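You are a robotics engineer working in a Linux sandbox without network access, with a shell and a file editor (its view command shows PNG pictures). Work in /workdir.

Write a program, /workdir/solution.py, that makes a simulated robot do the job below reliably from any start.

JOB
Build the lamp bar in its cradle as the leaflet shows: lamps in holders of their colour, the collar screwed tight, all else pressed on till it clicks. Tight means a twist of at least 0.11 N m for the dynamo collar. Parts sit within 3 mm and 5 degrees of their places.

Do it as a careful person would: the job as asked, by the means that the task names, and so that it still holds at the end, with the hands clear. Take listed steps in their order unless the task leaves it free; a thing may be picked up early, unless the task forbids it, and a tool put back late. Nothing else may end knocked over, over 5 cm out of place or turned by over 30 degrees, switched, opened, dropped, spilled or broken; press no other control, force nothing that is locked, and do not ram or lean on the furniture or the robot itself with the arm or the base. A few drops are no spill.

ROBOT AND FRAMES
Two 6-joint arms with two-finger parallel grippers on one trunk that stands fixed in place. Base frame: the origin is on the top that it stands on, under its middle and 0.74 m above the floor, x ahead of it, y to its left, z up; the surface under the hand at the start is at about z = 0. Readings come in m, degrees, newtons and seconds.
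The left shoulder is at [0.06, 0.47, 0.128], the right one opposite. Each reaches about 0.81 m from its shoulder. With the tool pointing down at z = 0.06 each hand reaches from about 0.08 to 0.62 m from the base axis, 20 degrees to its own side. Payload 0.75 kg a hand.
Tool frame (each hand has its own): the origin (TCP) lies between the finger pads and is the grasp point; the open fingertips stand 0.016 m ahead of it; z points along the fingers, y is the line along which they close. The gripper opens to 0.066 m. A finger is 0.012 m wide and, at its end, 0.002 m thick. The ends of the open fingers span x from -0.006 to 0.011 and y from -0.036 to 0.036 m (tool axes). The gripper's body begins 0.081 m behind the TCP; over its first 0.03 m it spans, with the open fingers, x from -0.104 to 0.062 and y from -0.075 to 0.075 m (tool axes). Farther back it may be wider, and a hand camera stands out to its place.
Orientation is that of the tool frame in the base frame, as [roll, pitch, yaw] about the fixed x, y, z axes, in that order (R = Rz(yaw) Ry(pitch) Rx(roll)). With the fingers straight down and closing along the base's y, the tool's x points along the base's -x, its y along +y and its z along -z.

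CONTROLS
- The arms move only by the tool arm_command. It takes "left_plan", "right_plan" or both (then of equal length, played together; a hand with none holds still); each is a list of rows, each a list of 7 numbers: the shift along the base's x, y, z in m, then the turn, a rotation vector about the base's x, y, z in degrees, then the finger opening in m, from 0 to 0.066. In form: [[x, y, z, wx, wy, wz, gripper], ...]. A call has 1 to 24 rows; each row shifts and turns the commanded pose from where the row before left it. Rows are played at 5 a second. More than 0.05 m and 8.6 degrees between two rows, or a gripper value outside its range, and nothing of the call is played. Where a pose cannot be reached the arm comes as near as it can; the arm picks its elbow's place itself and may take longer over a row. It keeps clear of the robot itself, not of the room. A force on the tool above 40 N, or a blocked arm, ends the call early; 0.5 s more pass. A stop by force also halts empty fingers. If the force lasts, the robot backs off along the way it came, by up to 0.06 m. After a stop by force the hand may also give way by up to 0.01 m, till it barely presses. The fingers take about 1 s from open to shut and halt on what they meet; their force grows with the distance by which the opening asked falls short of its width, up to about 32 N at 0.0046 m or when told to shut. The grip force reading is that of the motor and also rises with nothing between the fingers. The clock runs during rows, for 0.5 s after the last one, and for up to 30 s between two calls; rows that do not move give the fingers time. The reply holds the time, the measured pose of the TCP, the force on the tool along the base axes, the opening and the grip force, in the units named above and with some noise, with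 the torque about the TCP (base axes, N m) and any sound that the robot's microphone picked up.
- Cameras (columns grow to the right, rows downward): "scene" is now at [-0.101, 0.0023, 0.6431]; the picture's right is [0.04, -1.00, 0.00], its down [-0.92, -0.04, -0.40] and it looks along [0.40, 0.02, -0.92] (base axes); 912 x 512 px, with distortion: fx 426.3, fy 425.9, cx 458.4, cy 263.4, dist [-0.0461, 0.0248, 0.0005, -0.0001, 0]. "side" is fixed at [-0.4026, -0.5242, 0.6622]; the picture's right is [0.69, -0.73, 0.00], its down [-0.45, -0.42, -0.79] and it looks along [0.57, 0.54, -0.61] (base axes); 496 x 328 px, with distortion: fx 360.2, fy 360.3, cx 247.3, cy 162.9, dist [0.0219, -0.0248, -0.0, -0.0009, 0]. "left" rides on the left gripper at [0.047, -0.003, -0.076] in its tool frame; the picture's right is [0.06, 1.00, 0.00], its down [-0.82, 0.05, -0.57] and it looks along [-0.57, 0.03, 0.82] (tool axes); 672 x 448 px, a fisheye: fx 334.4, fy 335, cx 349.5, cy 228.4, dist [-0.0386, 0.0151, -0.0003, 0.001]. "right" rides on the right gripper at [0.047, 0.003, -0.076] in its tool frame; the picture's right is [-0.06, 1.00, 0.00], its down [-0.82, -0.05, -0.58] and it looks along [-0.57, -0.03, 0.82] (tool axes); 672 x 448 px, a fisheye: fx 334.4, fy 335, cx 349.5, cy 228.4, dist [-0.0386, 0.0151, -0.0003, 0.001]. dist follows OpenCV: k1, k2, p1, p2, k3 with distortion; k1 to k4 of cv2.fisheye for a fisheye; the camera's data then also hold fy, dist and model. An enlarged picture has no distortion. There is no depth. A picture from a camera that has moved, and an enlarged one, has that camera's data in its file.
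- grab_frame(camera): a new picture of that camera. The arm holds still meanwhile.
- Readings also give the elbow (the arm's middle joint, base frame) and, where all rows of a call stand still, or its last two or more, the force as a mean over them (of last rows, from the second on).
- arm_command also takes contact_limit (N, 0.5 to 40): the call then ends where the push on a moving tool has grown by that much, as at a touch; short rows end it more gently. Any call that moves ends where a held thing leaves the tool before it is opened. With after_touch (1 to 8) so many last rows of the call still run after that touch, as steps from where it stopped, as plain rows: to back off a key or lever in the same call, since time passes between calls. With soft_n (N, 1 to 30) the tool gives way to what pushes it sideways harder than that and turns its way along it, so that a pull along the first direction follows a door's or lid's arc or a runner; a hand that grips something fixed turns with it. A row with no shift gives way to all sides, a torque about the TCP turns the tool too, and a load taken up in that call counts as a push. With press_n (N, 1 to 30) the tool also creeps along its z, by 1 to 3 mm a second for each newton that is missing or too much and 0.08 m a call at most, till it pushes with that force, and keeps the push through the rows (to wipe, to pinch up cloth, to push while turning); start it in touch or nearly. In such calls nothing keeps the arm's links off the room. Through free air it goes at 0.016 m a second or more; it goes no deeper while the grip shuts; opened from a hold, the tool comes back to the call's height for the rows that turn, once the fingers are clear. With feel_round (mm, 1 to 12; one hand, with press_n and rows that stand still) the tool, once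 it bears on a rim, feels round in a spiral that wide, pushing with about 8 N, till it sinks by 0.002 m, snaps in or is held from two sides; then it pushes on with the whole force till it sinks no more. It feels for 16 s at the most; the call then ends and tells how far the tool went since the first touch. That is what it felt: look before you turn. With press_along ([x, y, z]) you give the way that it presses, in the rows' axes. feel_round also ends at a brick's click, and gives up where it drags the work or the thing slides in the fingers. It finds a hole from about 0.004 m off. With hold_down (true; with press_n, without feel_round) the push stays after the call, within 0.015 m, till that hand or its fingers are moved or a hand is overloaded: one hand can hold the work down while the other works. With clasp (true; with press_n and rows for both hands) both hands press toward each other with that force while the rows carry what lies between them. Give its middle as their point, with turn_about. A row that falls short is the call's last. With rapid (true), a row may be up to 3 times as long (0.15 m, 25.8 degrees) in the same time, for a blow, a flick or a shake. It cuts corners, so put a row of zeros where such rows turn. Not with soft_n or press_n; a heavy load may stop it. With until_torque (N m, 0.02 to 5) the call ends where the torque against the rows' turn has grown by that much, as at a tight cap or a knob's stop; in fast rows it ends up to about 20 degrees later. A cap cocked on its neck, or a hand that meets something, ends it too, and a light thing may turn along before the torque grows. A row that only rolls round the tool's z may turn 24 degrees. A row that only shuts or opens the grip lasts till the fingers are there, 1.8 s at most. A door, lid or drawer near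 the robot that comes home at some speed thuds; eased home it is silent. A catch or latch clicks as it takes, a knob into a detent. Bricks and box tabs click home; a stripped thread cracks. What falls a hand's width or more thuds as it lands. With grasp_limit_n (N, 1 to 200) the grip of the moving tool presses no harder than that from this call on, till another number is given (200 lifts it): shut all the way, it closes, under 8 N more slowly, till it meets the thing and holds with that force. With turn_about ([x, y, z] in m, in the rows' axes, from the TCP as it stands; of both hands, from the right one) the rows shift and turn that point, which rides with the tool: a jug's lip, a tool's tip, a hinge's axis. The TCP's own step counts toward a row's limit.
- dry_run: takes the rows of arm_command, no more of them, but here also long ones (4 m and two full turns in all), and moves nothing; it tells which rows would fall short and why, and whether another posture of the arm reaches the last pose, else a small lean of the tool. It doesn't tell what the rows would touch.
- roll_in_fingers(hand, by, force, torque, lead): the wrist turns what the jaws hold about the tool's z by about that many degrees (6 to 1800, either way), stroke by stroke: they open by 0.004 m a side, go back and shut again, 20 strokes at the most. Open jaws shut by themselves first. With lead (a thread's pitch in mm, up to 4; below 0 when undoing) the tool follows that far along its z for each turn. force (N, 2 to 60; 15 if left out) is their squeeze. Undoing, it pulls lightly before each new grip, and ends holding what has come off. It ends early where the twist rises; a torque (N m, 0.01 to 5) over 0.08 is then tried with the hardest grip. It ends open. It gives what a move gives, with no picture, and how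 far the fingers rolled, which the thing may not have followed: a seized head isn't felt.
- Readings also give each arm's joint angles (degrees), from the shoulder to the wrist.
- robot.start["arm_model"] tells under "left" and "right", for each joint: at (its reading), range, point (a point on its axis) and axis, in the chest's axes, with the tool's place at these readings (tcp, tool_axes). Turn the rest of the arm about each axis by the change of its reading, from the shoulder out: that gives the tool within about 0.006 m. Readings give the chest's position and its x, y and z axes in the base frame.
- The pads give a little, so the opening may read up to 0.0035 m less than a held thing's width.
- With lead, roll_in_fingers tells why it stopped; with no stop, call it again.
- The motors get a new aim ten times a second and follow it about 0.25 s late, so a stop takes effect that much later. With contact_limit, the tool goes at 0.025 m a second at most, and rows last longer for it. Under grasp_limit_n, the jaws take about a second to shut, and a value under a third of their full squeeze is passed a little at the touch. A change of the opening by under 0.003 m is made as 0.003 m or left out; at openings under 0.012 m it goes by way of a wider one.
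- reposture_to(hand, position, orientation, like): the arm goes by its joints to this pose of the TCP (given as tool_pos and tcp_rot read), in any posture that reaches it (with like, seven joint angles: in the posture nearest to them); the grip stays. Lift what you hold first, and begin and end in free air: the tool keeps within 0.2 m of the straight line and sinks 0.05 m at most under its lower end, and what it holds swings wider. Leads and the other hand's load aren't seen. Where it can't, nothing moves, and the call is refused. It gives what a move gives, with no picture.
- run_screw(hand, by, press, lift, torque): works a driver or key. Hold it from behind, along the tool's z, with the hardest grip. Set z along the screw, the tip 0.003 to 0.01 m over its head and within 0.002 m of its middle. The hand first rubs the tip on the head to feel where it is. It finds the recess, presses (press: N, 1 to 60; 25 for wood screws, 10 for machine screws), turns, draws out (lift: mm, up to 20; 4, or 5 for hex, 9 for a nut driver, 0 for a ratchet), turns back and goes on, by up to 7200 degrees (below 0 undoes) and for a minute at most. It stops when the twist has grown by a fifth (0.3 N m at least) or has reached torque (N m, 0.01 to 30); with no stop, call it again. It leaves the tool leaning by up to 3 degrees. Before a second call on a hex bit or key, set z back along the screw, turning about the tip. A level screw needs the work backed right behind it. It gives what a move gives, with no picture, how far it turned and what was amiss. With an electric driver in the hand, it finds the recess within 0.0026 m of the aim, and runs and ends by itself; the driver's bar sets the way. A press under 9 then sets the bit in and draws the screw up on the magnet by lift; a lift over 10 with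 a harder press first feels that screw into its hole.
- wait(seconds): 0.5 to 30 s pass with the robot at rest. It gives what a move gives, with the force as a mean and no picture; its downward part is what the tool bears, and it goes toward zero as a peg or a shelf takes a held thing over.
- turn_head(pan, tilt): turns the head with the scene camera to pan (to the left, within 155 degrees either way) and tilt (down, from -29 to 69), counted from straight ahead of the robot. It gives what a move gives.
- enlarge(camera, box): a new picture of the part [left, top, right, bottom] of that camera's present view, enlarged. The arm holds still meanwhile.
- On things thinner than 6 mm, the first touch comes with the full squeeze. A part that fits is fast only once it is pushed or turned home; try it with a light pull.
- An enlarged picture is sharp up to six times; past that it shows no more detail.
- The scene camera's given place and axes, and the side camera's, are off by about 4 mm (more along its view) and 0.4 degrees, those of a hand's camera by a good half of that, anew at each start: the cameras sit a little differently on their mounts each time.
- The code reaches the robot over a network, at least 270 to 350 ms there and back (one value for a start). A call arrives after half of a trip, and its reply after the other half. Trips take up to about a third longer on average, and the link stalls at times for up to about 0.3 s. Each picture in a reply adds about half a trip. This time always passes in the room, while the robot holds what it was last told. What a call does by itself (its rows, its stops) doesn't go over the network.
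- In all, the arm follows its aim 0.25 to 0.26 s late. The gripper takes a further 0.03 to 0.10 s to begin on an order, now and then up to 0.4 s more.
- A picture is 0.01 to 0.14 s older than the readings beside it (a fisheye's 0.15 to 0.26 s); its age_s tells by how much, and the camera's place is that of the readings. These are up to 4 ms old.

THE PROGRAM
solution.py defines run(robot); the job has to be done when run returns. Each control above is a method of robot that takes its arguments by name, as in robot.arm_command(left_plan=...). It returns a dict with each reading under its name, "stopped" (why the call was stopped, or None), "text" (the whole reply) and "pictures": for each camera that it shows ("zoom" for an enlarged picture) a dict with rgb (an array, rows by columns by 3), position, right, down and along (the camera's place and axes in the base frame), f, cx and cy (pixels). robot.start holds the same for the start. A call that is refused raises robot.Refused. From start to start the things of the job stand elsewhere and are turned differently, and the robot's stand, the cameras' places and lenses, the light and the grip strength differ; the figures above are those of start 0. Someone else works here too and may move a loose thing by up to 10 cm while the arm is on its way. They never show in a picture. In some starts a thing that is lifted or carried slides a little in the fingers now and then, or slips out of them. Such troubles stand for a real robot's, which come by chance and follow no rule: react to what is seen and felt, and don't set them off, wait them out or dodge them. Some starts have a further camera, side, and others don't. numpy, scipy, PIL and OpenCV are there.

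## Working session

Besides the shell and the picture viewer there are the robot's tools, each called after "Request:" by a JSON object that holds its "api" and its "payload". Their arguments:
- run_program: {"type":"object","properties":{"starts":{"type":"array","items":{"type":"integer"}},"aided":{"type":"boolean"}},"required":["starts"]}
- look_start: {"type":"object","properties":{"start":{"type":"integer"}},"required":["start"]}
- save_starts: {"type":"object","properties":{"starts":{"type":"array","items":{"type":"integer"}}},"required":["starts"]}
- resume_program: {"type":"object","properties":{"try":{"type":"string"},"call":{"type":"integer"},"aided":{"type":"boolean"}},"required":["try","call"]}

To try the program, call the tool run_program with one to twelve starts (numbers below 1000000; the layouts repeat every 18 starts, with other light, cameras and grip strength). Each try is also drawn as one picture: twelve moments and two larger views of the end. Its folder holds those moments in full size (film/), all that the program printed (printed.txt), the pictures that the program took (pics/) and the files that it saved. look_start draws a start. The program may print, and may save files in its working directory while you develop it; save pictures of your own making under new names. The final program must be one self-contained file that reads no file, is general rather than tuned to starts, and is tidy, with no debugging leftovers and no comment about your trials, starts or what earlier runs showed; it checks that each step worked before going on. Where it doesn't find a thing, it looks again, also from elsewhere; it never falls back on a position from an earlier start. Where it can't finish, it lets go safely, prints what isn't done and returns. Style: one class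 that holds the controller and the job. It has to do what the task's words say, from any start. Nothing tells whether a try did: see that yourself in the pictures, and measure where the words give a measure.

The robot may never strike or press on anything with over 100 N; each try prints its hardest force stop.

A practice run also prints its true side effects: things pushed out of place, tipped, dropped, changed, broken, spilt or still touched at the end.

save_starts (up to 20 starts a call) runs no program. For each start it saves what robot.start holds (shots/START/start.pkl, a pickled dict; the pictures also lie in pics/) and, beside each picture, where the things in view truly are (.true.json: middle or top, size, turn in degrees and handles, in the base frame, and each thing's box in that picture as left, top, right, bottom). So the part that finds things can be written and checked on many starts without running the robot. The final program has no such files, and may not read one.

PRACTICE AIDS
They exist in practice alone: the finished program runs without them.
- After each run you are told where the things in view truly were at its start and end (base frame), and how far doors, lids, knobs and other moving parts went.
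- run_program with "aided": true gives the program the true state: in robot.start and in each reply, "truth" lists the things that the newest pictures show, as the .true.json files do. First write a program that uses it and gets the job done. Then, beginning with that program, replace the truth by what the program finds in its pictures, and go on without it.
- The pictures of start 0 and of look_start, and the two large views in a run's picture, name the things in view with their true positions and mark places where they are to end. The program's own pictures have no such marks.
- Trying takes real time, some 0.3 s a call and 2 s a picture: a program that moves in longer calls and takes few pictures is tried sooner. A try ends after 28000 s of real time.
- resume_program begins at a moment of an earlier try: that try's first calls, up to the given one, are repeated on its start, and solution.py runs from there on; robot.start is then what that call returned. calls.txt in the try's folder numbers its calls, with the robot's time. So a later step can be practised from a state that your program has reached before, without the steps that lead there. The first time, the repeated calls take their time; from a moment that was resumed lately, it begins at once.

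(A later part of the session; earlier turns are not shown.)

```bash
cd /workdir/dev; cat p1_geo.py p2_shapes.py
```

```text
"""Builds the lamp bar in its cradle, step by step as the leaflet shows.

The cameras and both arms are first calibrated on the cradle and the racks. Parts are found by
colour and located by fitting their outlines. A lying part is picked with the hand leaning one
way and set upright by leaning the other way; where that cannot be done from where it lies, it
is first laid down somewhere better. Lengths are in metres and angles in radians, except in the
tables of shapes, which are in millimetres.
"""
from contextlib import suppress
from dataclasses import dataclass
from functools import lru_cache
from itertools import product
from types import SimpleNamespace

import cv2
import numpy as np
from scipy.optimize import least_squares
from scipy.spatial import ConvexHull
from scipy.spatial.transform import Rotation

MM, DEG = 1e-3, np.pi / 180
EX, EY, EZ = np.eye(3)

# ---------------------------------------------------------------- geometry


def frame(position=(0, 0, 0), turn=(0, 0, 0)):
    """Poses (4 x 4) from positions and rotation vectors; both may be arrays of them."""
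    position, turn = np.broadcast_arrays(np.asarray(position, float), np.asarray(turn, float))
    pose = np.zeros(position.shape[:-1] + (4, 4))
    pose[..., :3, :3] = Rotation.from_rotvec(np.array(turn.reshape(-1, 3))).as_matrix().reshape(turn.shape + (3,))
    pose[..., :3, 3] = position
    pose[..., 3, 3] = 1
    return pose


def turned(axis, angle):
    return frame(turn=np.multiply.outer(angle, axis))


def nudge(steps):
    """Poses from six numbers each: a shift and a rotation vector."""
    return frame(steps[..., :3], steps[..., 3:6])


def shifted(pose, shift):
    return frame(shift) @ pose


def inverse(pose):
    return np.linalg.inv(pose)


def carry(pose, points):
    """Points (n x 3) moved by one pose or by each of an array of poses."""
    return points @ np.swapaxes(pose[..., :3, :3], -1, -2) + pose[..., None, :3, 3]


def difference(start, end):
    """The shift and the rotation vector, in base axes, that lead from one pose to another."""
    turn = Rotation.from_matrix(end[..., :3, :3] @ np.swapaxes(start[..., :3, :3], -1, -2))
    return np.concatenate([end[..., :3, 3] - start[..., :3, 3], turn.as_rotvec()], -1)


def moved(pose, steps):
    """The pose shifted and turned about its own origin, in base axes."""
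    return frame(pose[:3, 3] + steps[..., :3], steps[..., 3:6]) @ frame(-pose[:3, 3]) @ pose


def aligned(pose, other):
    """The pose brought to the other's origin and axis with no turn about that axis."""
    return moved(pose, np.append(other[:3, 3] - pose[:3, 3], np.cross(pose[:3, 2], other[:3, 2])))


def norm(vectors):
    return np.linalg.norm(vectors, axis=-1)


def unit(vectors):
    return vectors / (norm(vectors)[..., None] + 1e-12)


def dot(a, b):
    return (a * b).sum(-1)


def circle(count):
    angles = np.arange(count) * 2 * np.pi / count
    return np.stack([np.cos(angles), np.sin(angles), 0 * angles], -1)


def ramp(value, low, high):
    return np.clip((value - low) / (high - low), 0, 1)


def leaning(position, heading, lean, roll):
    """A tool pose with the hand leaning toward a heading; at no roll its camera is on that side."""
    return frame(position) @ turned(EZ, heading) @ turned(EY, lean) @ turned(EX, np.pi) @ turned(EZ, roll)


def above(tool, height):
    """Tool poses raised as steeply as can be with neither finger moving toward what lies between them."""
    closing = tool[..., :3, 1]
    return shifted(tool, height * unit(EZ - closing * closing[..., 2:]))


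def bearing(vector):
    return np.arctan2(vector[..., 1], vector[..., 0])


def tilt_of(pose):
    return np.arctan2(norm(pose[:2, 2]), pose[2, 2])


def middle_of(thing, pose):
    return carry(pose, thing.middle[None])[..., 0, :]


# ---------------------------------------------------------------- the arms

SIDE = {"left": -1, "right": 1}
SHOULDER = {"left": np.array([0.06, 0.47, 0.128]), "right": np.array([0.06, -0.47, 0.128])}
UPPER_ARM, UPPER_BEND, FOREARM, HAND_LENGTH = 0.3059, np.arctan(0.2), 0.3, 0.2
JOINT_RANGE = np.array([[-175, 175], [-104, 70], [2, 178], [-175, 175], [-105, 126], [-175, 175]]) * DEG
FLANGE = turned(EY, 90 * DEG)
STIFFNESS = np.array([80, 265, 227, 52, 87, 30.0])
FULLY_OPEN, FINGERTIP, PAD_MIDDLE = 0.066, 0.016, 0.0025


def arm_links(hand, joints):
    """Elbow, wrist and tool pose for joint angles (... x 6)."""
    side, q = SIDE[hand], np.moveaxis(joints, -1, 0)
    waist = shifted(turned(EZ, side * q[0]), SHOULDER[hand])
    elbow = waist @ turned(EY, q[1] + UPPER_BEND) @ frame(UPPER_ARM * EZ)
    wrist = elbow @ turned(EY, q[2] - UPPER_BEND - np.pi / 2) @ frame(FOREARM * EX)
    tool = wrist @ turned(EX, side * q[3]) @ turned(EY, q[4]) @ turned(EX, side * q[5])
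    return elbow[..., :3, 3], wrist[..., :3, 3], tool @ FLANGE @ frame(HAND_LENGTH * EZ)


def tool_pose(hand, joints):
    return arm_links(hand, joints)[2]


def solve_arm(hand, tool):
    """Both sets of joint angles (... x 2 x 6) for tool poses; nan where out of reach."""
    side = SIDE[hand]
    wrist = tool[..., :3, 3] - HAND_LENGTH * tool[..., :3, 2] - SHOULDER[hand]
    out, up, span = norm(wrist[..., :2]), wrist[..., 2], norm(wrist)
    cosine = (UPPER_ARM ** 2 + span ** 2 - FOREARM ** 2) / (2 * UPPER_ARM * span)
    waist = np.arctan2(wrist[..., 1], wrist[..., 0])
    upper = np.arctan2(out, up) - np.arccos(np.clip(cosine, -1, 1))
    lower = np.arctan2(out - UPPER_ARM * np.sin(upper), up - UPPER_ARM * np.cos(upper))
    rest = np.swapaxes(turned(EZ, waist) @ turned(EY, lower - np.pi / 2), -1, -2)[..., :3, :3]
    rest = rest @ tool[..., :3, :3] @ FLANGE[:3, :3].T
    joints = np.stack([np.stack([
        side * waist, upper - UPPER_BEND, lower - upper + UPPER_BEND,
        side * np.arctan2(flip * rest[..., 1, 0], -flip * rest[..., 2, 0]),
        flip * np.arccos(np.clip(rest[..., 0, 0], -1, 1)),
        side * np.arctan2(flip * rest[..., 0, 1], flip * rest[..., 0, 2])], -1) for flip in (1, -1)], -2)
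    joints[cosine >= 1] = np.nan
    return joints


def joint_room(joints):
    """How far the nearest joint is from the end of its range (negative: beyond it or out of reach)."""
    room = np.minimum(joints - JOINT_RANGE[:, 0], JOINT_RANGE[:, 1] - joints).min(-1)
    return np.nan_to_num(room, nan=-1.0)


def joint_give(joints):
    """How far each joint sags under the arm's weight, and how far it sticks behind its aim."""
    upper = joints[1] + UPPER_BEND
    out = UPPER_ARM * np.sin(upper) + FOREARM * np.sin(joints[1] + joints[2])
    sag = np.array([0, 0.1 + 2.3 * out, 0.5, 0, 0, 0])
    stick = np.array([0.26, 0.15 + 1.2 * out, 0.52, 0.2, 0.15, 0.25])
    return sag * DEG, stick * DEG


def joint_loads(hand, joints, point, force):
    """The torques with which the joints (... x 6) push a point of the tool with a force."""
    spots = carry(tool_pose(hand, joints[..., None, :] + 1e-4 * np.vstack([np.zeros(6), np.eye(6)])), point[None])
    return (spots[..., 1:, 0, :] - spots[..., :1, 0, :]) @ force / 1e-4


def hand_pieces(opening):
    """The gripper as convex pieces, each given by two cross sections (z, x from, x to, y from, y to)."""
    gap = opening / MM / 2
    pieces = [[(-81, -23, 23, -75, 75), (-112, -23, 23, -75, 75)],
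              [(-112, -30, 30, -30, 30), (-215, -30, 30, -30, 30)],
              [(-68, 42, 56, -9, 9), (-88, 20, 63, -9, 9)],
              [(-95, -95, -50, -27, 27), (-128, -108, -25, -27, 27)],
              [(-128, -108, -25, -27, 27), (-148, -70, -25, -27, 27)]]
    finger = [(16, -4, 9, 0, 2), (-32, -21, 23, 5, 26), (-50, -27, 29, 7, 30), (-81, -23, 23, 9, 30)]
    for side in (1, -1):
        cuts = [(z, x0, x1, side * (gap + y0), side * (gap + y1)) for z, x0, x1, y0, y1 in finger]
        pieces += [list(pair) for pair in zip(cuts, cuts[1:])]
    return np.array(pieces) * MM


def inside_hand(points, opening):
    """Which points, given in the tool's frame, lie within the gripper."""
    first, second = np.swapaxes(hand_pieces(opening), 0, 1)
    x, y, z = np.moveaxis(points[..., None, :], -1, 0)
    share = (z - first[:, 0]) / (second[:, 0] - first[:, 0])
    _, x0, x1, y0, y1 = np.moveaxis(first + share[..., None] * (second - first), -1, 0)
    return ((share > 0) & (share < 1) & (x > x0) & (x < x1) & ((y - y0) * (y - y1) < 0)).any(-1)


def piece_points(piece, spacing):
    """Points on the skin of one piece of the gripper."""
    points = []
    for share in np.linspace(0, 1, int(abs(piece[1, 0] - piece[0, 0]) / spacing) + 2):
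        z, x0, x1, y0, y1 = piece[0] + share * (piece[1] - piece[0])
        x, y = np.meshgrid(*[np.linspace(a, b, int(abs(b - a) / spacing) + 2) for a, b in ((x0, x1), (y0, y1))])
        skin = np.ones(x.shape, bool)
        skin[1:-1, 1:-1] = share in (0, 1)
        points.append(np.stack([x[skin], y[skin], np.full(skin.sum(), z)], -1))
    return np.vstack(points)


@lru_cache
def hand_points(opening):
    """Points all over the gripper, closer together at the fingertips."""
    return np.vstack([piece_points(piece, 4 * MM if piece[0, 0] > 0 else 12 * MM) for piece in hand_pieces(opening)])


# ---------------------------------------------------------------- shapes


def signed_gap(*beyond):
    """The distance to a solid (negative inside) from how far points lie beyond each pair of its faces."""
    return np.sqrt(sum(np.maximum(b, 0) ** 2 for b in beyond)) + np.minimum(np.max(beyond, 0), 0)


def lathe(colour, profile, x=0, y=0, weight=1.0):
    """A solid of revolution about z; the profile runs as (radius, z) from its bottom to its top."""
    profile, centre = np.array(profile, float) * MM, np.array([x, y, 0]) * MM
    steps = np.diff(profile, axis=0)
    normals = unit(np.stack([steps[:, 1], -steps[:, 0]], -1))
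    ring = circle(int(np.clip(profile[:, 0].max() / (0.35 * MM), 8, 32)))
    skin, sides, rims = [], [], []
    for start, step, normal in zip(profile, steps, normals):
        count = int(norm(step) / (1.5 * MM)) + 1
        for radius, z in start + np.outer((np.arange(count) + 0.5) / count, step):
            sides.append((radius, z, *normal))
            area = np.full((len(ring), 1), radius * norm(step) / count)
            skin.append(np.hstack([centre + radius * ring + z * EZ, normal[0] * ring + normal[1] * EZ, area]))
    for (radius, z), lower, upper in zip(profile[1:], normals, normals[1:]):
        rims.append(np.hstack([centre + radius * ring + z * EZ, np.cross(EZ, ring),
                               lower[0] * ring + lower[1] * EZ, upper[0] * ring + upper[1] * EZ]))
    heights = profile[1:-1, 1] + np.arange(len(profile) - 2) * 1e-9

    def gap(points):
        z = points[..., 2]
        out = np.hypot(points[..., 0] - centre[0], points[..., 1] - centre[1]) - np.interp(z, heights, profile[1:-1, 0])
        return signed_gap(out, np.maximum(profile[0, 1] - z, z - profile[-1, 1]))

    return SimpleNamespace(colour=colour, weight=weight, centre=centre, skin=np.vstack(skin), gap=gap,
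                           sides=np.array(sides), rims=np.vstack(rims))


def rod(colour, radius, bottom, top, **more):
    return lathe(colour, [(0, bottom), (radius, bottom), (radius, top), (0, top)], **more)


def block(colour, half_x, half_y, bottom, top, x=0, y=0, spacing=1.5, weight=1.0):
    half = np.array([half_x, half_y, (top - bottom) / 2]) * MM
    centre = np.array([x, y, (top + bottom) / 2]) * MM
    counts = (2 * half / (spacing * MM)).astype(int) + 1
    ticks = [np.outer((np.arange(n) + 0.5) / n * 2 - 1, axis) * half for n, axis in zip(counts, np.eye(3))]
    skin, rims = [], []
    for k in range(3):
        first, second = np.eye(3)[k - 1], np.eye(3)[k - 2]
        face = (ticks[k - 1][:, None] + ticks[k - 2]).reshape(-1, 3)
        for a in (1, -1):
            normal = a * np.eye(3)[k]
            skin.append(np.hstack([centre + face + normal * half, np.tile([*normal, MM ** 2], (len(face), 1))]))
            for b in (1, -1):
                faces = np.tile(np.concatenate([np.eye(3)[k], a * first, b * second]), (counts[k], 1))
                rims.append(np.hstack([centre + ticks[k] + (a * first + b * second) * half, faces]))
    return SimpleNamespace(colour=colour, weight=weight, centre=centre, skin=np.vstack(skin), sides=np.zeros((0, 4)),
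                           gap=lambda points: signed_gap(*np.moveaxis(abs(points - centre) - half, -1, 0)),
                           rims=np.vstack(rims))


def blade(heading):
    """One twisted blade of the propeller, spanned between its high and its low edge; beneath it counts as solid."""
    stations = np.array([8, 25.1, 50.2, 68.2, 75.3]) * MM
    edges = np.array([[[3.6, 9.6, 12, 10.75, 6.5], [12, 13.3, 11.9, 10.3, 9.45]],
                      [[-3.6, -9.1, -9.1, -5, 0.5], [4.8, 3.4, 4.75, 6.2, 7.85]]]) * MM
    axes = turned(EZ, heading)[:3, :3]

    def chord(radius):
        radius = np.clip(radius, stations[0], stations[-1])
        return [np.stack([radius, *[np.interp(radius, stations, row) for row in edge]], -1) @ axes.T for edge in edges]

    def gap(points):
        high, low = chord(points @ axes[:, 0])
        flat = (high - low) * [1, 1, 0]
        off = points - low - np.clip(dot(points - low, flat) / dot(flat, flat), 0, 1)[..., None] * (high - low)
        return signed_gap(norm(off[..., :2]) - 0.4 * MM, np.maximum(off[..., 2] - 0.4 * MM, -points[..., 2]))

    high, low = chord(np.linspace(11.5, 74.5, 28) * MM)
    across, area = unit(high - low), norm(high - low)[:, None] * MM / 2
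    face = np.cross(axes[:, 0], across)
    skin = [np.hstack([low + share * (high - low), side * face, area]) for share in (0.2, 0.5, 0.8) for side in (1, -1)]
    skin += [np.hstack([high, across, area / 3]), np.hstack([low, -across, area / 3])]
    rims = [np.hstack([edge, unit(np.gradient(edge, axis=0)), face, -face]) for edge in (high, low)]
    return SimpleNamespace(colour="pale", weight=0.5, centre=np.zeros(3), skin=np.vstack(skin), sides=np.zeros((0, 4)),
                           gap=gap, rims=np.vstack(rims))


def placed(solid, shift):
    """A copy of a solid, shifted."""
    copy = SimpleNamespace(**vars(solid))
    copy.centre, copy.gap = solid.centre + shift, lambda points: solid.gap(points - shift)
    copy.skin, copy.rims = solid.skin + np.pad(shift, (0, 4)), solid.rims + np.pad(shift, (0, 9))
    return copy


def shrunk(thing, by):
    return SimpleNamespace(hull=thing.hull, gap=lambda points: thing.gap(points) + by)


def shape(*solids, creases=True):
    """Solids joined into one thing, with a sample of its skin to compare with the colours in a picture."""
    chance, spots = np.random.default_rng(0), []
    for solid in solids:
        covered = np.any([other.gap(solid.skin[:, :3] + 0.5 * MM * solid.skin[:, 3:6]) < 0
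                          for other in solids if other is not solid], 0)
        share = solid.skin[:, 6] * np.where(covered, 1e-6, 1)
        count = int(30 + 130 * min(solid.weight, 1))
        picks = np.searchsorted(np.cumsum(share) / share.sum(), (np.arange(count) + chance.random(count)) / count)
        spots.append(solid.skin[picks, :6])
    skin = np.vstack([np.vstack([solid.skin[:, :3], solid.rims[:, :3]]) for solid in solids])
    hull, middle = skin[ConvexHull(skin).vertices], np.average(solids[0].skin[:, :3], 0, solids[0].skin[:, 6])
    return SimpleNamespace(solids=solids, spots=spots, creases=creases, hull=hull, middle=middle,
                           radius=norm(hull - middle).max(), cloud=np.vstack([hull, np.vstack(spots)[:, :3]]),
                           gap=lambda points: np.min([solid.gap(points) for solid in solids], 0))


def outline(thing, eye):
    """Points and directions of the edges that show from an eye, all in the thing's own frame."""
    points, tangents, trust = [], [], []
    for solid in thing.solids:
        spot, along, first, second = np.split(solid.rims, 4, axis=1)
        sharp = thing.creases & (dot(first, second) < 0.3)
        first, second = dot(first, eye - spot) > 0, dot(second, eye - spot) > 0
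        shows = (first != second) | (first & second & sharp)
        points.append(spot[shows])
        tangents.append(along[shows])
        trust.append(np.where(first != second, 1, 0.5)[shows])
        radius, z, outward, upward = solid.sides[solid.sides[:, 2] > 0.05].T
        sight = eye - solid.centre
        cosine = (radius - upward * (sight[2] - z) / outward) / norm(sight[:2])
        shows = abs(cosine) < 1
        for side in (1, -1):
            angle = np.arctan2(sight[1], sight[0]) + side * np.arccos(cosine[shows])
            ray = np.stack([np.cos(angle), np.sin(angle), 0 * angle], -1)
            spot = solid.centre + radius[shows, None] * ray + z[shows, None] * EZ
            points.append(spot)
            tangents.append(unit(np.cross(outward[shows, None] * ray + upward[shows, None] * EZ, eye - spot)))
            trust.append(np.ones(len(spot)))
    points, tangents, trust = np.vstack(points), np.vstack(tangents), np.concatenate(trust)
    way = points[:, None] + unit(eye - points)[:, None] * (np.geomspace(0.6, 60, 20) * MM)[:, None]
    shows = np.min([solid.gap(way).min(1) for solid in thing.solids if solid.colour != "glass"], 0) > -0.2 * MM
    return points[shows], tangents[shows], trust[shows]


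BOARD_Z, HOLDER_Z, BOSS_Z = 22, 29.8, 32
HOLDERS = [(85, "yellow"), (125, "green"), (165, "red"), (-85, "yellow"), (-125, "green"), (-165, "red")]
FITTINGS = [rod(colour, 8.85, BOARD_Z, HOLDER_Z, y=y, weight=0.15) for y, colour in HOLDERS]
FITTINGS.append(rod("pale", 14.7, BOARD_Z, BOSS_Z, weight=0.15))
BOARD = block("board", 20.8, 185, 12, BOARD_Z, spacing=8)
# The board is loose in its cradle. It lies level, or else with a long side or an end caught on the rim.
BOARD_POSES = [np.eye(4)] + [frame(edge - side * back, side * angle * DEG * axis) @ frame(-edge) for side in (1, -1)
                             for edge, back, axis, angle in [(np.array([side * 20.8, 0, 7.8]) * MM, 3 * MM * EX, EY, 15),
                                                             (np.array([0, side * 185, 7.8]) * MM, MM * EY, -EX, 1.7)]]
FURNITURE = {
    "bar": shape(block("wood", 36.8, 199, 0, 7.8, spacing=14), BOARD, *FITTINGS,
                 *[block("wood", 5.5, 69.6, 7.8, 18.6, x=x, spacing=12) for x in (27.2, -27.2)],
                 *[block("wood", 15.2, 5.7, 7.8, 18.3, y=y, spacing=12) for y in (191.3, -191.3)], creases=False),
    "lamp rack": shape(block("wood", 50, 130, 0, 6, spacing=12), block("wood", 14, 126, 6, 18, x=-28, spacing=12),
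                       *[rod("dark", 4.05, 17.9, 18, x=-28, y=42 * k - 105) for k in range(6)], creases=False),
    "plug rack": shape(block("wood", 35, 110, 0, 6, spacing=12), block("wood", 18, 45, 6, 16, y=60, spacing=12),
                       creases=False)}
SOCKETS = shape(*FITTINGS)
LEAFLET, LEAFLET_LEAN = shape(block("pale", 1, 210, 0, 300, spacing=12), creases=False), turned(EY, 30 * DEG)
TABLE = np.array([(0.45, 0.6, 0), (0.45, -0.6, 0), (-0.31, -0.6, 0), (-0.31, 0.6, 0)])
TRUNK = shape(rod("dark", 54, 0, 45), block("dark", 33, 30, 45, 105, spacing=20),
              *[rod("dark", 28, z, z + 50, x=25 - 0.3 * z) for z in range(105, 500, 50)])
ARM_FOOT = shape(rod("dark", 113, 0, 22), rod("dark", 62, 22, 150), block("dark", 60, 55, 0, 80, x=-140, spacing=20))

BLADES = [blade(heading * DEG) for heading in (60, 180, 300)]
PARTS = {
    "dynamo": shape(rod("metal", 12, 5, 30), rod("dark", 12, 0, 5, weight=0.25),
                    rod("brass", 4.5, 30, 34, weight=0.1), rod("metal", 2, 34, 62, weight=0.35),
                    *[rod("brass", 1.6, -8.5, 0, y=y, weight=0.1) for y in (6, -6)]),
    "collar": shape(lathe("orange", [(0, 0), (19.3, 0), (19.3, 41), (19, 43), (0, 43)]),
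                    rod("dark", 6.2, 43, 43.05, weight=0.2), rod("dark", 14, -0.05, 0, weight=0.2)),
    "blinker": shape(block("blue", 6.65, 8.9, 0.1, 21.9),
                     *[rod("brass", 1.4, -4.7, 0, y=y, weight=0.15) for y in (4.5, -4.5)]),
    "lens": shape(lathe("glass", [(0, 8), (11.9, 8), (11.9, 26), (10, 30.5), (5.5, 33.5), (0, 34)]),
                  rod("white", 12.3, 0, 8, weight=0.6), rod("glass", 9.5, -0.05, 8.05, weight=0)),
    "propeller": shape(rod("pale", 9, 0, 16), rod("dark", 2.6, 16, 16.05, weight=0.02), *BLADES),
    "cap": shape(lathe("red", [(0, 0), (9, 0), (9, 9), (7.95, 14.3), (6.3, 18), (3.5, 21.6), (0, 23.6)])),
    **{colour + " lamp": shape(lathe(colour, [(0, 0), (7.03, 0), (7.03, 13), (5.9, 16.55), (3, 18.7), (0, 18.9)]),
                               lathe("metal", [(0, -11), (2.4, -11), (3.25, -10), (3.25, 0), (0, 0)], weight=0.3))
       for colour in ("red", "green", "yellow")}}
KIT = {kind: 6 if kind == "lens" else 2 if "lamp" in kind else 1 for kind in PARTS}
# How each part may come to rest: its axis' angle from upright and its roll about that axis, in degrees,
# and what is taken off the merit of such a pose for being unlikely.
RESTS = {**dict.fromkeys(PARTS, [(90, 0, 0), (0, 0, -0.12)]), "dynamo": [(90, 0, 0)], "propeller": [(0, 0, 0)],
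         "blinker": [(90, 0, 0), (90, 90, 0), (180, 0, -0.1)], "collar": [(0, 0, 0), (90, 0, -0.1), (180, 0, -0.1)]}
STANDING = ("collar", "propeller")
# Where along its axis each part may be pinched, and how wide it is there.
PINCH = {**dict.fromkeys(PARTS, (0, 13, 14)), "dynamo": (0, 30, 24), "collar": (20, 43, 38), "blinker": (0, 21, 18),
         "lens": (6, 25, 24), "propeller": (2, 16, 18), "cap": (0, 11, 18)}
# The turns about its axis in which a part fits its place, where not every one does.
FITTING_TURNS = {"dynamo": (0, 180), "blinker": (0, 180), "propeller": (0, 120, 240)}
# The leaflet's steps: each part's place along the bar and the height at which it seats.
STEPS = [[("dynamo", 0, 32.5)], [("collar", 0, 23.5)], [("blinker", -50, BOARD_Z)],
         [(colour + " lamp", y, HOLDER_Z) for y, colour in HOLDERS], [("lens", y, BOARD_Z) for y, _ in HOLDERS],
         [("propeller", 0, 68.5)], [("cap", 0, 85)]]
# The heights above its seat at which a part is lined up, each a little short of something it has to get past.
STAGES = {**dict.fromkeys(PARTS, [14]), "dynamo": [11.5], "collar": [74, 55, 44, 30, 16], "blinker": [8],
          "lens": [30, 11], "propeller": [29], "cap": [13]}
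# How far above its seat a part that has found its way in may still resist.
CATCH = {**dict.fromkeys(PARTS, 7), "dynamo": 6, "collar": 10, "blinker": 2.7, "lens": 5, "propeller": 24, "cap": 5}
# Offsets at which a seat is tried, along the hand camera's line of sight and across it.
SEARCH = [(0, 0), (0, 0), (1.8, 0), (-1.8, 0), (0, 1.4), (0, -1.4)]
```

```bash
cd /workdir/dev; cat p3_vision.py p4_control.py
```

```text
# ---------------------------------------------------------------- pictures

# Hues as (log red/green, log blue/green), counted from the hue of the table top.
HUES = {"table": [(0, 0), (0.02, -0.15)], "wood": [(0.12, 0.07), (0.25, 0.03)], "grey": [(-0.14, 0.24)],
        "red": [(0.35, 0.24), (0.6, 0.15), (0.95, 0.1)], "green": [(-0.43, -0.03), (-0.8, -0.3)],
        "yellow": [(-0.1, -0.35), (0.03, -0.5), (0.06, -0.95)], "blue": [(-0.4, 0.66)],
        "orange": [(0.22, -0.2), (0.42, -0.35), (0.52, -0.7)]}
KINDS_BY_COLOUR = {"red": ["red lamp", "cap"], "green": ["green lamp"], "yellow": ["yellow lamp"],
                   "orange": ["collar"], "blue": ["blinker"], "grey": ["lens", "dynamo", "propeller"]}


def project(view, local):
    """Pixels of points that are given in the camera's own frame."""
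    flat = local[..., :2] / np.maximum(local[..., 2:], 1e-3)
    if view.model == "fisheye":
        off = norm(local[..., :2])[..., None] + 1e-12
        angle = np.arctan2(off, local[..., 2:])
        flat = local[..., :2] / off * angle * np.polyval([*view.dist[::-1], 1], angle ** 2)
    elif view.model == "radial":
        k1, k2, p1, p2, k3 = view.dist
        square, x, y = np.minimum(dot(flat, flat), 4)[..., None], flat[..., :1], flat[..., 1:]
        skew = np.concatenate([2 * p1 * x * y + p2 * (square + 2 * x * x),
                               2 * p2 * x * y + p1 * (square + 2 * y * y)], -1)
        flat = flat * np.polyval([k3, k2, k1, 1], square) + skew
    return flat * view.focal + view.centre


def pixels(view, points):
    return project(view, (points - view.pose[:3, 3]) @ view.pose[:3, :3])


def lookup(image, spots):
    """The image's values at pixels (... x 2), zero outside of it."""
    flat = np.asarray(spots, np.float32).reshape(-1, 2)
    rows = np.resize(flat, (len(flat) // 1000 + 1, 1000, 2))
    values = cv2.remap(image, rows, None, cv2.INTER_LINEAR)
    return values.reshape(-1, *image.shape[2:])[:len(flat)].reshape(spots.shape[:-1] + image.shape[2:])


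def log_colours(rgb):
    """Hue (two numbers) and brightness of each pixel."""
    red, green, blue = np.moveaxis(np.log(rgb + np.float32(10)), -1, 0)
    return np.stack([red - green, blue - green, (red + green + blue) / 3], -1)


def colour_maps(view, table_hue, grain):
    """For each colour of the shapes, how well each pixel matches it; grain is the pixels to a millimetre."""
    tone = log_colours(cv2.GaussianBlur(view.rgb.astype(np.float32), (0, 0), max(0.5, 0.15 * grain)))
    first, second = tone[..., 0] - np.float32(table_hue[0]), tone[..., 1] - np.float32(table_hue[1])
    gaps = {name: np.min([np.hypot(first - a, second - b) for a, b in hues], 0) for name, hues in HUES.items()}
    nearest = np.min(list(gaps.values()), 0)
    maps = {name: np.exp((nearest - gap) * 25) for name, gap in gaps.items()}
    total = sum(maps.values())
    maps = {name: share / total for name, share in maps.items()}
    table = (maps["table"] > 0.7) & (view.free > 0)
    light = tone[..., 2] - (np.median(tone[..., 2][table]) if table.mean() > 0.05 else 4.75)
    maps["dark"] = (1 - ramp(light, -0.7, -0.4)) * (1 - maps["wood"])
    maps["brass"] = maps["yellow"] + maps["orange"]
    maps["board"] = maps["grey"] * (1 - ramp(light, 0, 0.2))
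    maps["metal"] = maps["grey"] * ramp(light, -0.75, -0.5)
    maps["pale"] = maps["grey"] * ramp(light, -0.3, -0.1)
    window = (2 * int(14 * grain) + 1,) * 2
    around = cv2.blur(maps["pale"] * light, window) / (cv2.blur(maps["pale"], window) + 1e-4)
    brighter = ramp(light - around, -0.02, 0.12)
    maps["white"] = maps["pale"] * (0.4 + 0.6 * brighter)
    maps["glass"] = maps["grey"] * ramp(light, -0.55, -0.35) * (1 - 0.5 * brighter)
    return {name: share.astype(np.float32) for name, share in maps.items()}


def cover(mask, view, points, margin=0, value=0):
    """Paints over the convex outline of points."""
    local = (points - view.pose[:3, 3]) @ view.pose[:3, :3]
    local = local[local[:, 2] > 0.02]
    if len(local) > 2:
        hull = cv2.convexHull(np.int32(np.clip(project(view, local), -9999, 9999).round()))
        cv2.fillConvexPoly(mask, hull, value)
        if margin >= 1:
            cv2.polylines(mask, [hull], True, value, 2 * int(margin))


def hide(mask, view, thing, pose, margin=0, within=np.inf):
    """Paints over a thing, or over as much of it as is within a distance from the camera."""
    for solid in thing.solids:
        points = carry(pose, np.vstack([solid.skin[::3, :3], solid.rims[:, :3]]))
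        cover(mask, view, points[norm(points - view.pose[:3, 3]) < within], margin)


def likeness(view, thing, poses, halo=1.5 * MM):
    """For each pose, how well the thing's colours show inside its outline and not around it (up to 1)."""
    local = inverse(view.pose) @ poses
    total = weights = 0
    for solid, spots in zip(thing.solids, thing.spots):
        points = carry(local, spots[:, :3])
        normals = spots[:, 3:] @ np.swapaxes(local[..., :3, :3], -1, -2)
        facing = -dot(normals, unit(points))
        inner, outer = project(view, points), project(view, points + halo * normals)
        front = np.maximum(facing, 0)
        inside = front * lookup(view.free, inner)
        beside = (abs(facing) < 0.3) * lookup(view.free, outer)
        colour = view.maps[solid.colour]
        match = dot(inside, lookup(colour, inner)) / (inside.sum(-1) + 0.1 * front.sum(-1) + 1e-6) * 1.1
        spill = dot(beside, lookup(colour, outer)) / (beside.sum(-1) + 1)
        total, weights = total + solid.weight * (match - 0.6 * spill), weights + solid.weight
    return total / weights


def best_guess(merit, spread, first=600, rounds=5):
    """The steps, drawn within about the spread of zero, for which the merit is highest."""
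    chance, spread = np.random.default_rng(1), np.asarray(spread, float)
    steps = chance.normal(size=(first, len(spread))) * spread
    steps[0] = 0
    for round_ in range(rounds + 1):
        merits = merit(steps) - 0.004 * dot(steps / (spread + 1e-9), steps / (spread + 1e-9))
        order = np.argsort(-merits)[:8]
        if round_ == rounds:
            return steps[order[0]], merits[order[0]]
        jitter = chance.normal(size=(112, len(spread))) * spread * 0.4 * 0.65 ** round_
        steps = np.vstack([steps[order], np.repeat(steps[order], 14, 0) + jitter])


def drawn_outline(view, local, thing):
    """The outline's points, their pixels, the directions across it there and how sure each is to show."""
    points, tangents, trust = outline(thing, inverse(local)[:3, 3])
    spots = project(view, carry(local, points))
    along = project(view, carry(local, points + 0.1 * MM * tangents)) - spots
    return points, spots, unit(along[:, ::-1] * [1, -1]), trust * (carry(local, points)[:, 2] > 0.02)


def edge_merit(view, thing, pose):
    """A function that tells, for poses near the given one, how much of the outline lies on edges (up to 1)."""
    points, _, across, trust = drawn_outline(view, inverse(view.pose) @ pose, thing)
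    points, across, trust = (values[::len(points) // 150 + 1] for values in (points, across, trust))
    step = across * max(0.45 * view.grain, 1)

    def merit(poses):
        spots = pixels(view, carry(poses, points))
        ahead, behind = lookup(view.soft, spots + step), lookup(view.soft, spots - step)
        edge, seen = norm(ahead - behind) / (norm(ahead + behind) / 2 + 60), lookup(view.free, spots) * trust
        return dot(seen, 1 - np.exp(-edge / 0.09)) / (seen.sum(-1) + 0.1 * trust.sum() + 1e-6) * 1.1

    return merit


def find_edges(view, local, thing, reach):
    """Pairs the thing's outline with the strongest edges within reach (pixels) across it."""
    points, spots, across, trust = drawn_outline(view, local, thing)
    offsets = np.linspace(-reach, reach, int(4 * reach) + 5)
    line = spots[:, None] + across[:, None] * offsets[:, None]
    seen = lookup(view.free, line).min(1) > 0.99
    gap = across[:, None] * view.blur
    edge = norm(lookup(view.smooth, line + gap) - lookup(view.smooth, line - gap))
    peak = np.argmax((edge * np.exp(-0.5 * (offsets / reach) ** 2))[:, 1:-1], 1) + 1
    before, top, after = (edge[np.arange(len(peak)), peak + k] for k in (-1, 0, 1))
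    found = seen & (top >= before) & (top >= after) & (top > 6)
    offset = offsets[peak] + (offsets[1] - offsets[0]) * (before - after) / np.minimum(
        2 * (before - 2 * top + after), -1e-6)
    weight = trust * np.minimum(top / 25, 1)
    return SimpleNamespace(points=points[found], spots=(spots + across * offset[:, None])[found],
                           across=across[found], weight=weight[found], seen=trust[seen].sum())


def fit_edges(sightings, spread, reaches, start=None):
    """Adjusts numbers, each expected within its spread of zero, till outlines lie on the pictures' edges.

    sightings(numbers) lists (view, the thing's pose in the camera's frame, thing); reaches are in
    units of each view's blur. Gives the numbers, their information matrix and the share of the
    outlines that found an edge.
    """
    spread = np.asarray(spread, float)
    numbers = np.zeros(len(spread)) if start is None else start
    for reach in reaches:
        pairs = [find_edges(view, local, thing, reach * view.blur) for view, local, thing in sightings(numbers)]

        def misses(values):
            return np.concatenate([dot(project(view, carry(local, pair.points)) - pair.spots, pair.across) / view.blur
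                                   for (view, local, _), pair in zip(sightings(values), pairs)])

        miss, trust = misses(numbers), np.concatenate([pair.weight for pair in pairs])
        slopes = np.stack([(misses(numbers + step) - miss) / 0.01 for step in np.diag(spread) * 0.01], -1)
        for scale in (0.5, 0.3, 0.2):
            weight = trust / (1 + (miss / (scale * reach)) ** 2) / max(0.6, 0.25 * reach) ** 2
            information = slopes.T @ (slopes * weight[:, None]) + np.eye(len(spread))
            step = -np.linalg.solve(information, slopes.T @ (miss * weight) + numbers / spread)
            numbers, miss = numbers + step * spread, miss + slopes @ step
    share = trust[abs(miss) < 0.8].sum() / (sum(pair.seen for pair in pairs) + 5)
    return numbers, information / np.outer(spread, spread), share


def make_view(picture):
    """A picture with its camera, as read; free marks the pixels that nothing known hides."""
    axes = Rotation.from_matrix(np.column_stack([picture["right"], picture["down"], picture["along"]]))
    view = SimpleNamespace(
        rgb=picture["rgb"], model=picture.get("model"), dist=picture.get("dist"),
        focal=np.array([picture["f"], picture.get("fy", picture["f"])]),
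        centre=np.array([picture["cx"], picture["cy"]]), read=frame(picture["position"], axes.as_rotvec()),
        free=np.ones(picture["rgb"].shape[:2], np.float32), blur=1.0)
    view.pose = view.read
    view.smooth = cv2.GaussianBlur(view.rgb.astype(np.float32), (0, 0), 0.8)
    return view


def floor_grid(spacing):
    """Points (rows x columns x 3) on the table's plane, all over the robot's surroundings."""
    x, y = np.meshgrid(np.arange(-0.12, 0.72, spacing), np.arange(-0.6, 0.6, spacing), indexing="ij")
    return np.stack([x, y, 0 * x], -1)


def flat_steps(steps):
    """Poses from three numbers each: a shift along x and y and a turn about z."""
    return frame(steps * [1, 1, 0], steps * [0, 0, 1])


def on_level(view, pixel, height):
    """The point at a height that shows at a pixel."""
    def point(place):
        return np.append(place, height)

    ahead = view.pose[:3, 3] + view.pose[:3, 2] * (height - view.pose[2, 3]) / min(view.pose[2, 2], -0.3)
    return point(least_squares(lambda place: pixels(view, point(place)) - pixel, ahead[:2], x_scale=0.01).x)


def doubts(shifts=(), turns=()):
    return np.array([[*shift, 0, 0, 0] for shift in shifts] + [[0, 0, 0, *turn] for turn in turns])


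def varied(thing, pose, ways):
    """A function that gives poses from multiples of doubts: shifts and turns about the thing's middle."""
    middle = pose @ frame(thing.middle)
    return lambda steps: moved(middle, steps @ ways) @ frame(-thing.middle)


def lay_on_edges(views, thing, pose, ways, reaches, start=None):
    """The pose, within the doubts, at which a thing's outline lies on edges; and the share of it that does.

    Each view may show the thing displaced by about its slack.
    """
    def sightings(steps):
        return [(view, inverse(view.pose) @ shifted(posed(steps[:len(ways)]), step * view.slack), thing)
                for view, step in zip(views, steps[len(ways):])]

    posed = varied(thing, pose, ways)
    start = np.append(np.zeros(len(ways)) if start is None else start, np.zeros(len(views)))
    steps, _, share = fit_edges(sightings, np.ones(len(start)), reaches, start)
    return posed(steps[:len(ways)]), share - 0.004 * steps @ steps


def merit_in(views, thing, pose):
    """A function that tells, for poses near the given one, how well colours and edges fit (up to 2 a view)."""
    on_edges = [edge_merit(view, thing, pose) for view in views]
    return lambda poses: sum(likeness(view, thing, poses) + merit(poses) for view, merit in zip(views, on_edges))


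def locate(views, thing, pose, ways, tries=600):
    """A thing's pose within the doubts, and its merit."""
    posed, merit = varied(thing, pose, ways), merit_in(views, thing, pose)
    steps = best_guess(lambda steps: merit(posed(steps)), np.ones(len(ways)), tries)[0]
    pose = lay_on_edges(views, thing, pose, ways, (4, 3, 2), steps)[0]
    return pose, merit_in(views, thing, pose)(pose) - 0.004 * steps @ steps


def locate_held(views, kind, pose, tool):
    """The pose of a part that is pinched about where it was, or else has slid or swung between the fingers."""
    thing, (x, y, z) = PARTS[kind], tool[:3, :3].T
    twist = (4 if kind == "propeller" else 0.7) * DEG

    def play(slide, swing):
        return doubts([slide * x, 0.5 * MM * y, slide * z], [swing * y, twist * x, twist * z])

    options = []
    for slide, swing, spread in [(2, 0, 1.5)] + [(4, swing, 5) for swing in (0, -12, 12, -26, 26)]:
        found = varied(thing, pose, doubts(turns=[y]))(np.array([swing * DEG]))
        found = locate(views, thing, found, play(slide * MM, spread * DEG))[0]
        found, share = lay_on_edges(views, thing, found, play(1.5 * MM, spread * DEG), (5, 4, 3, 2, 2))
        change = difference(pose @ frame(thing.middle), found @ frame(thing.middle))
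        unlikely = 0.008 * norm(change[:3]) / MM + 0.005 * norm(change[3:]) / DEG
        options.append((share + 0.3 * merit_in(views, thing, found)(found) - unlikely, found))
    return max(options, key=lambda option: option[0])[1]


def pin_roll(view, pose):
    """The dynamo's turn about its axis, from the step between its two pins, and how well they repeat."""
    near = np.zeros_like(view.free)
    cover(near, view, carry(pose, np.vstack([0.012 * circle(12) + z * EZ for z in (0, -0.01)])), value=1)
    brass = cv2.GaussianBlur(view.maps["brass"] * near, (0, 0), 0.3 * view.grain)
    spots, rolls = np.argwhere(brass > 0.05)[:, ::-1], np.arange(-90, 90, 0.25) * DEG
    pins = pixels(view, carry(pose @ turned(EZ, rolls), np.array([[0, 6, -4], [0, -6, -4]]) * MM))
    shown = lookup(brass, spots)
    repeats = lookup(brass, spots + (pins[:, 0] - pins[:, 1])[:, None]) @ shown / (shown @ shown / 2 + 1)
    return rolls[repeats.argmax()], repeats.max()


# ---------------------------------------------------------------- the controller and the job

# Where a hand looks from to calibrate its arm: a place beside the bar (for the left hand), then in degrees
# the heading that it leans toward (counted from its shoulder's), how far it leans, and its roll.
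CALIBRATION_POSES = [(0.0, 0.14, 0.15, 0, 10, 0), (0.0, -0.06, 0.11, 0, 40, 0), (0.02, 0.08, 0.11, 70, 40, 20),
                     (0.06, 0.04, 0.12, 30, 20, 150), (0.07, 0.14, 0.11, -70, 40, -10),
                     (0.06, 0.18, 0.20, -20, 35, -150), (0.08, 0.15, 0.12, 140, 20, -70)]
HOVER = 0.035
COLLAR_TORQUE, COLLAR_PITCH = 0.19, 2


class Trouble(Exception):
    """A step did not work out."""


@dataclass(eq=False)
class Part:
    """A part as last seen: how well it was recognised, how well its colours show, and how often it gave trouble."""
    kind: str
    pose: np.ndarray
    merit: float = 1.5
    shows: float = 0.6
    failures: int = 0


class LampBarBuilder:
    PARKED = np.array([5, -15, 95, 0, 90, 0]) * DEG
    # Expected errors of an arm: its joints' zeros, its foot's pose and its camera's pose on the hand.
    ARM_SPREAD = np.array([2 * DEG] * 6 + [6 * MM, 6 * MM, 3 * MM] + [0.5 * DEG] * 3
                          + [2.2 * MM, 2.2 * MM, 3.5 * MM] + [0.25 * DEG] * 3)

    def __init__(self, robot):
        self.robot, self.reply = robot, robot.start
        self.wide = {name: make_view(robot.start["pictures"][name]) for name in ("scene", *SIDE)}
        self.mount = {hand: inverse(self.read_pose(hand)) @ self.wide[hand].read for hand in SIDE}
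        self.aim = {hand: self.joints(hand) - joint_give(self.joints(hand))[0] for hand in SIDE}
        self.opening, self.strain = dict.fromkeys(SIDE, FULLY_OPEN), dict.fromkeys(SIDE, 0)
        self.errors = {hand: np.zeros(18) for hand in SIDE}
        self.fixes = {hand: [] for hand in SIDE}
        self.scene_error, self.table_hue = np.eye(4), {}
        self.furniture, self.leaflet = {}, None
        self.loose, self.fitted, self.held, self.heard = [], [], None, ""
        self.chance, self.restlessness = np.random.default_rng(0), 0

    # ------------------------------------------------------------ moving

    def call(self, control, **arguments):
        try:
            reply = getattr(self.robot, control)(**arguments)
        except self.robot.Refused as refusal:
            raise Trouble(f"{control} was refused: {refusal}") from refusal
        self.heard += reply["text"].partition("heard:")[2].split("\n")[0]
        if "left_tool_pos" in reply:
            self.reply = reply
        return reply

    def joints(self, hand):
        return np.delete(self.reply[hand + "_joint angles"], 2) * DEG

    def read_pose(self, hand):
        turn = Rotation.from_euler("xyz", self.reply[hand + "_tcp_rot"], degrees=True)
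        return frame(self.reply[hand + "_tool_pos"], turn.as_rotvec())

    @staticmethod
    def foot(hand, errors):
        return frame(SHOULDER[hand]) @ nudge(errors[6:12]) @ frame(-SHOULDER[hand])

    def true_pose(self, hand, joints, errors=None):
        """Where the tool truly is at these joint readings."""
        errors = self.errors[hand] if errors is None else errors
        return self.foot(hand, errors) @ tool_pose(hand, joints + errors[:6])

    def postures(self, hand, tool):
        """The joint readings (... x 2 x 6) at which the tool truly has these poses."""
        return solve_arm(hand, inverse(self.foot(hand, self.errors[hand])) @ tool) - self.errors[hand][:6]

    def posture(self, hand, tool, like=None):
        """Of the postures for a tool pose, the one nearest to the given or the present one."""
        like = self.joints(hand) if like is None else like
        options = self.postures(hand, tool)
        if np.isnan(options).any():
            raise Trouble("a pose is out of reach")
        options = like + (options - like + np.pi) % (2 * np.pi) - np.pi
        return options[np.argmin(norm(options - like))]

    def tool(self, hand):
        """Where the tool truly is now."""
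        joints = self.joints(hand)
        return self.true_pose(hand, joints) @ inverse(tool_pose(hand, joints)) @ self.read_pose(hand)

    def play(self, hand, rows):
        rows = np.reshape(rows, (-1, 6))
        plan = np.column_stack([rows[:, :3], rows[:, 3:] / DEG, np.full(len(rows), self.opening[hand])]).tolist()
        for first in range(0, len(plan), 24):
            if self.call("arm_command", **{hand + "_plan": plan[first:first + 24]})["stopped"]:
                break
        return self.reply["stopped"]

    def drive(self, hand, aims, pace=1.0):
        """Takes the motors' aim through joint angles; rows cannot lead through a straight wrist, so that is skipped."""
        aims = [self.aim[hand], *aims]
        fine = np.vstack([np.linspace(a, b, 40, endpoint=False) for a, b in zip(aims, aims[1:])] + aims[-1:])
        self.aim[hand] = aims[-1]
        bent = np.union1d(np.flatnonzero(abs(fine[:, 4]) > 7 * DEG), [0, len(fine) - 1])
        start = 0
        for before, after in zip(bent, bent[1:]):
            if fine[before, 4] * fine[after, 4] < 0:
                pose, like = tool_pose(hand, fine[after]), np.insert(fine[after] / DEG, 2, 0)
                angles = Rotation.from_matrix(pose[:3, :3]).as_euler("xyz", degrees=True)
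                if self.glide(hand, fine[start:before + 1], pace) or self.call(
                        "reposture_to", hand=hand, position=pose[:3, 3].tolist(), orientation=angles.tolist(),
                        like=like.tolist())["stopped"]:
                    return self.reply["stopped"]
                start = after
        return self.glide(hand, fine[start:], pace)

    def glide(self, hand, path, pace):
        """Plays a dense path of joint angles in rows that use the given share of what a row may do."""
        path = np.vstack([path[0], path])
        poses = tool_pose(hand, path)
        steps = difference(poses[:-1], poses[1:])
        effort = np.max([norm(steps[:, :3]) / 0.042, norm(steps[:, 3:]) / (7.8 * DEG),
                         abs(np.diff(path, axis=0)).max(1) / (10 * DEG)], 0) + 1e-9
        effort = np.append(0, np.cumsum(effort))
        marks = np.linspace(0, effort[-1], int(effort[-1] / pace) + 2)
        poses = tool_pose(hand, np.stack([np.interp(marks, effort, column) for column in path.T], -1))
        return self.play(hand, np.vstack([difference(poses[:-1], poses[1:]), np.zeros((int(2 * pace), 6))]))

    def follow(self, hand, postures, pace=1.0, strain=0):
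        """Moves through postures, leading each joint by its sag, its friction and at the end a strain.

        Without strain the arm is taken to be free, so its place at the end tells anew where the aim lies.
        """
        before = self.joints(hand)
        sag, stick = joint_give(before)
        lead, aims = np.clip(self.aim[hand] - self.strain[hand] - (before - sag), -stick, stick), []
        for joints, share in zip(postures, np.arange(1, len(postures) + 1) / len(postures)):
            sag, stick = joint_give(joints)
            lead = np.clip(lead + 6 * (joints - before), -stick, stick)
            aims.append(joints - sag + lead + share * strain + (1 - share) * self.strain[hand])
            before = joints
        stopped, self.strain[hand] = self.drive(hand, aims, pace), strain
        if stopped or not np.any(strain):
            off = self.joints(hand) - postures[-1]
            self.aim[hand] = self.aim[hand] - strain + off - 0.4 * np.clip(off, -0.25 * DEG, 0.25 * DEG)
            self.strain[hand] = 0
        return stopped

    def line(self, hand, goal, pace=0.6, strain=0):
        """Moves the tool straight to a pose."""
        start, joints = self.tool(hand), self.joints(hand)
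        step, postures = difference(start, goal), [self.posture(hand, start)]
        count = int(max(norm(step[:3]) / 0.015, norm(step[3:]) / (8 * DEG))) + 1
        for share in np.arange(1, count + 1) / count:
            postures.append(self.posture(hand, moved(start, share * step), postures[-1]))
        return self.follow(hand, np.array(postures[1:]) + joints - postures[0], pace, strain)

    def miss(self, hand, goal, point=np.zeros(3)):
        """From where a point of the tool is to where it should be."""
        return (carry(goal, point[None]) - carry(self.tool(hand), point[None]))[0]

    def grip(self, hand, opening):
        self.opening[hand] = float(np.clip(opening, 0, FULLY_OPEN))
        self.play(hand, np.zeros(6))
        return self.reply[hand + "_gripper_width"]

    # ------------------------------------------------------------ keeping clear

    def surroundings(self, without=None):
        """Everything that stands about, as (shape, pose)."""
        return (self.fixtures() + [(LEAFLET, self.leaflet)]
                + [(PARTS[part.kind], part.pose) for part in self.loose + self.fitted if part is not without]
                + self.robot_body())

    def gaps(self, points, things):
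        """How far points are from the table, its ends and the things, up to a few centimetres."""
        inside = carry(inverse(self.furniture["bar"]), points)
        gaps = np.min([points[..., 2], TABLE[0, 0] - inside[..., 0], TABLE[0, 1] + 0.01 - abs(inside[..., 1])], 0)
        for thing, pose in things:
            corners = carry(pose, thing.hull)
            low, high = corners.min(0) - 0.03, corners.max(0) + 0.03
            near = (points[..., 2] < high[2]) & (points[..., 0] > low[0]) & (points[..., 0] < high[0])
            near &= (points[..., 1] > low[1]) & (points[..., 1] < high[1])
            if near.any():
                gaps[near] = np.minimum(gaps[near], thing.gap((points[near] - pose[:3, 3]) @ pose[:3, :3]))
        return gaps

    def clearance(self, hand, postures, opening, things, load=None):
        """For each posture, the least room that the arm has to spare; its bulkier parts need more."""
        points = hand_points(round(opening, 3))
        needs = 9 * MM * ramp(-points[:, 2], 0, 0.08)
        if load is not None:
            points, needs = np.vstack([points, load]), np.append(needs, np.zeros(len(load)))
        elbow, wrist, tool = arm_links(hand, postures + self.errors[hand][:6])
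        forearm = elbow[:, None] + (wrist - elbow)[:, None] * np.linspace(0, 1, 8)[:, None]
        gaps = self.gaps(np.concatenate([carry(self.foot(hand, self.errors[hand]) @ tool, points), forearm], 1), things)
        return (gaps - np.append(needs, np.full(8, 0.028))).min(1)

    def route(self, hand, start, goal, opening, load=None):
        """Postures that lead from one to another with room to spare, or else barely clear; or None."""
        def raised(joints, rise):
            tool, postures = self.true_pose(hand, joints), [joints]
            for height in np.arange(0.02, rise + MM, 0.02):
                postures.append(self.posture(hand, shifted(tool, height * EZ), postures[-1]))
            return postures

        things, tightest, best = self.surroundings(), -3 * MM, None
        ends = self.clearance(hand, np.array([start, goal]), opening, things, load)
        for homeward, rise in product([[], [1, 2], range(6)], [0, 0.04, 0.08, 0.14, 0.2]):
            try:
                up, down = raised(start, rise), raised(goal, rise)[::-1]
            except Trouble:
                continue
            corners = up + [np.where(np.isin(range(6), homeward), self.PARKED, (up[-1] + down[0]) / 2)] + down
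            path = np.vstack([np.linspace(a, b, int(abs(b - a).max() / (3 * DEG)) + 1, endpoint=False)
                              for a, b in zip(corners, corners[1:])] + [goal])
            if joint_room(path).min() < min(0, joint_room(start)):
                continue
            away = norm(self.true_pose(hand, path)[:, None, :3, 3] - self.true_pose(hand, path[[0, -1]])[:, :3, 3])
            wanted = np.minimum(0.02, (ends - 2 * MM + 0.2 * away).min(1))
            room = self.clearance(hand, path, opening, things, load)
            if (room > wanted).all():
                return corners[1:]
            spare = (room - np.minimum(wanted, wanted / 4)).min()
            if spare > tightest:
                tightest, best = spare, corners[1:]
        return best

    def travel(self, hand, goal):
        """Takes an arm to a posture by a clear way."""
        held = self.held
        load = carry(held.in_hand, PARTS[held.kind].cloud) if held and held.hand == hand else None
        width = max(self.opening[hand], self.reply[hand + "_gripper_width"])
        for _ in range(4):
            path = self.route(hand, self.joints(hand), goal, width, load)
            if path is None:
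                raise Trouble("no clear way for the arm")
            if self.follow(hand, path):
                raise Trouble(self.reply["stopped"])
            off = difference(self.true_pose(hand, goal), self.tool(hand))
            if norm(off[:3]) < 0.015 and norm(off[3:]) < 4 * DEG and abs(self.joints(hand) - goal).max() < 25 * DEG:
                return
        raise Trouble("the arm does not get there")

    def park(self, hand):
        if abs(self.joints(hand) - self.PARKED).max() > 4 * DEG:
            self.travel(hand, self.PARKED)
```

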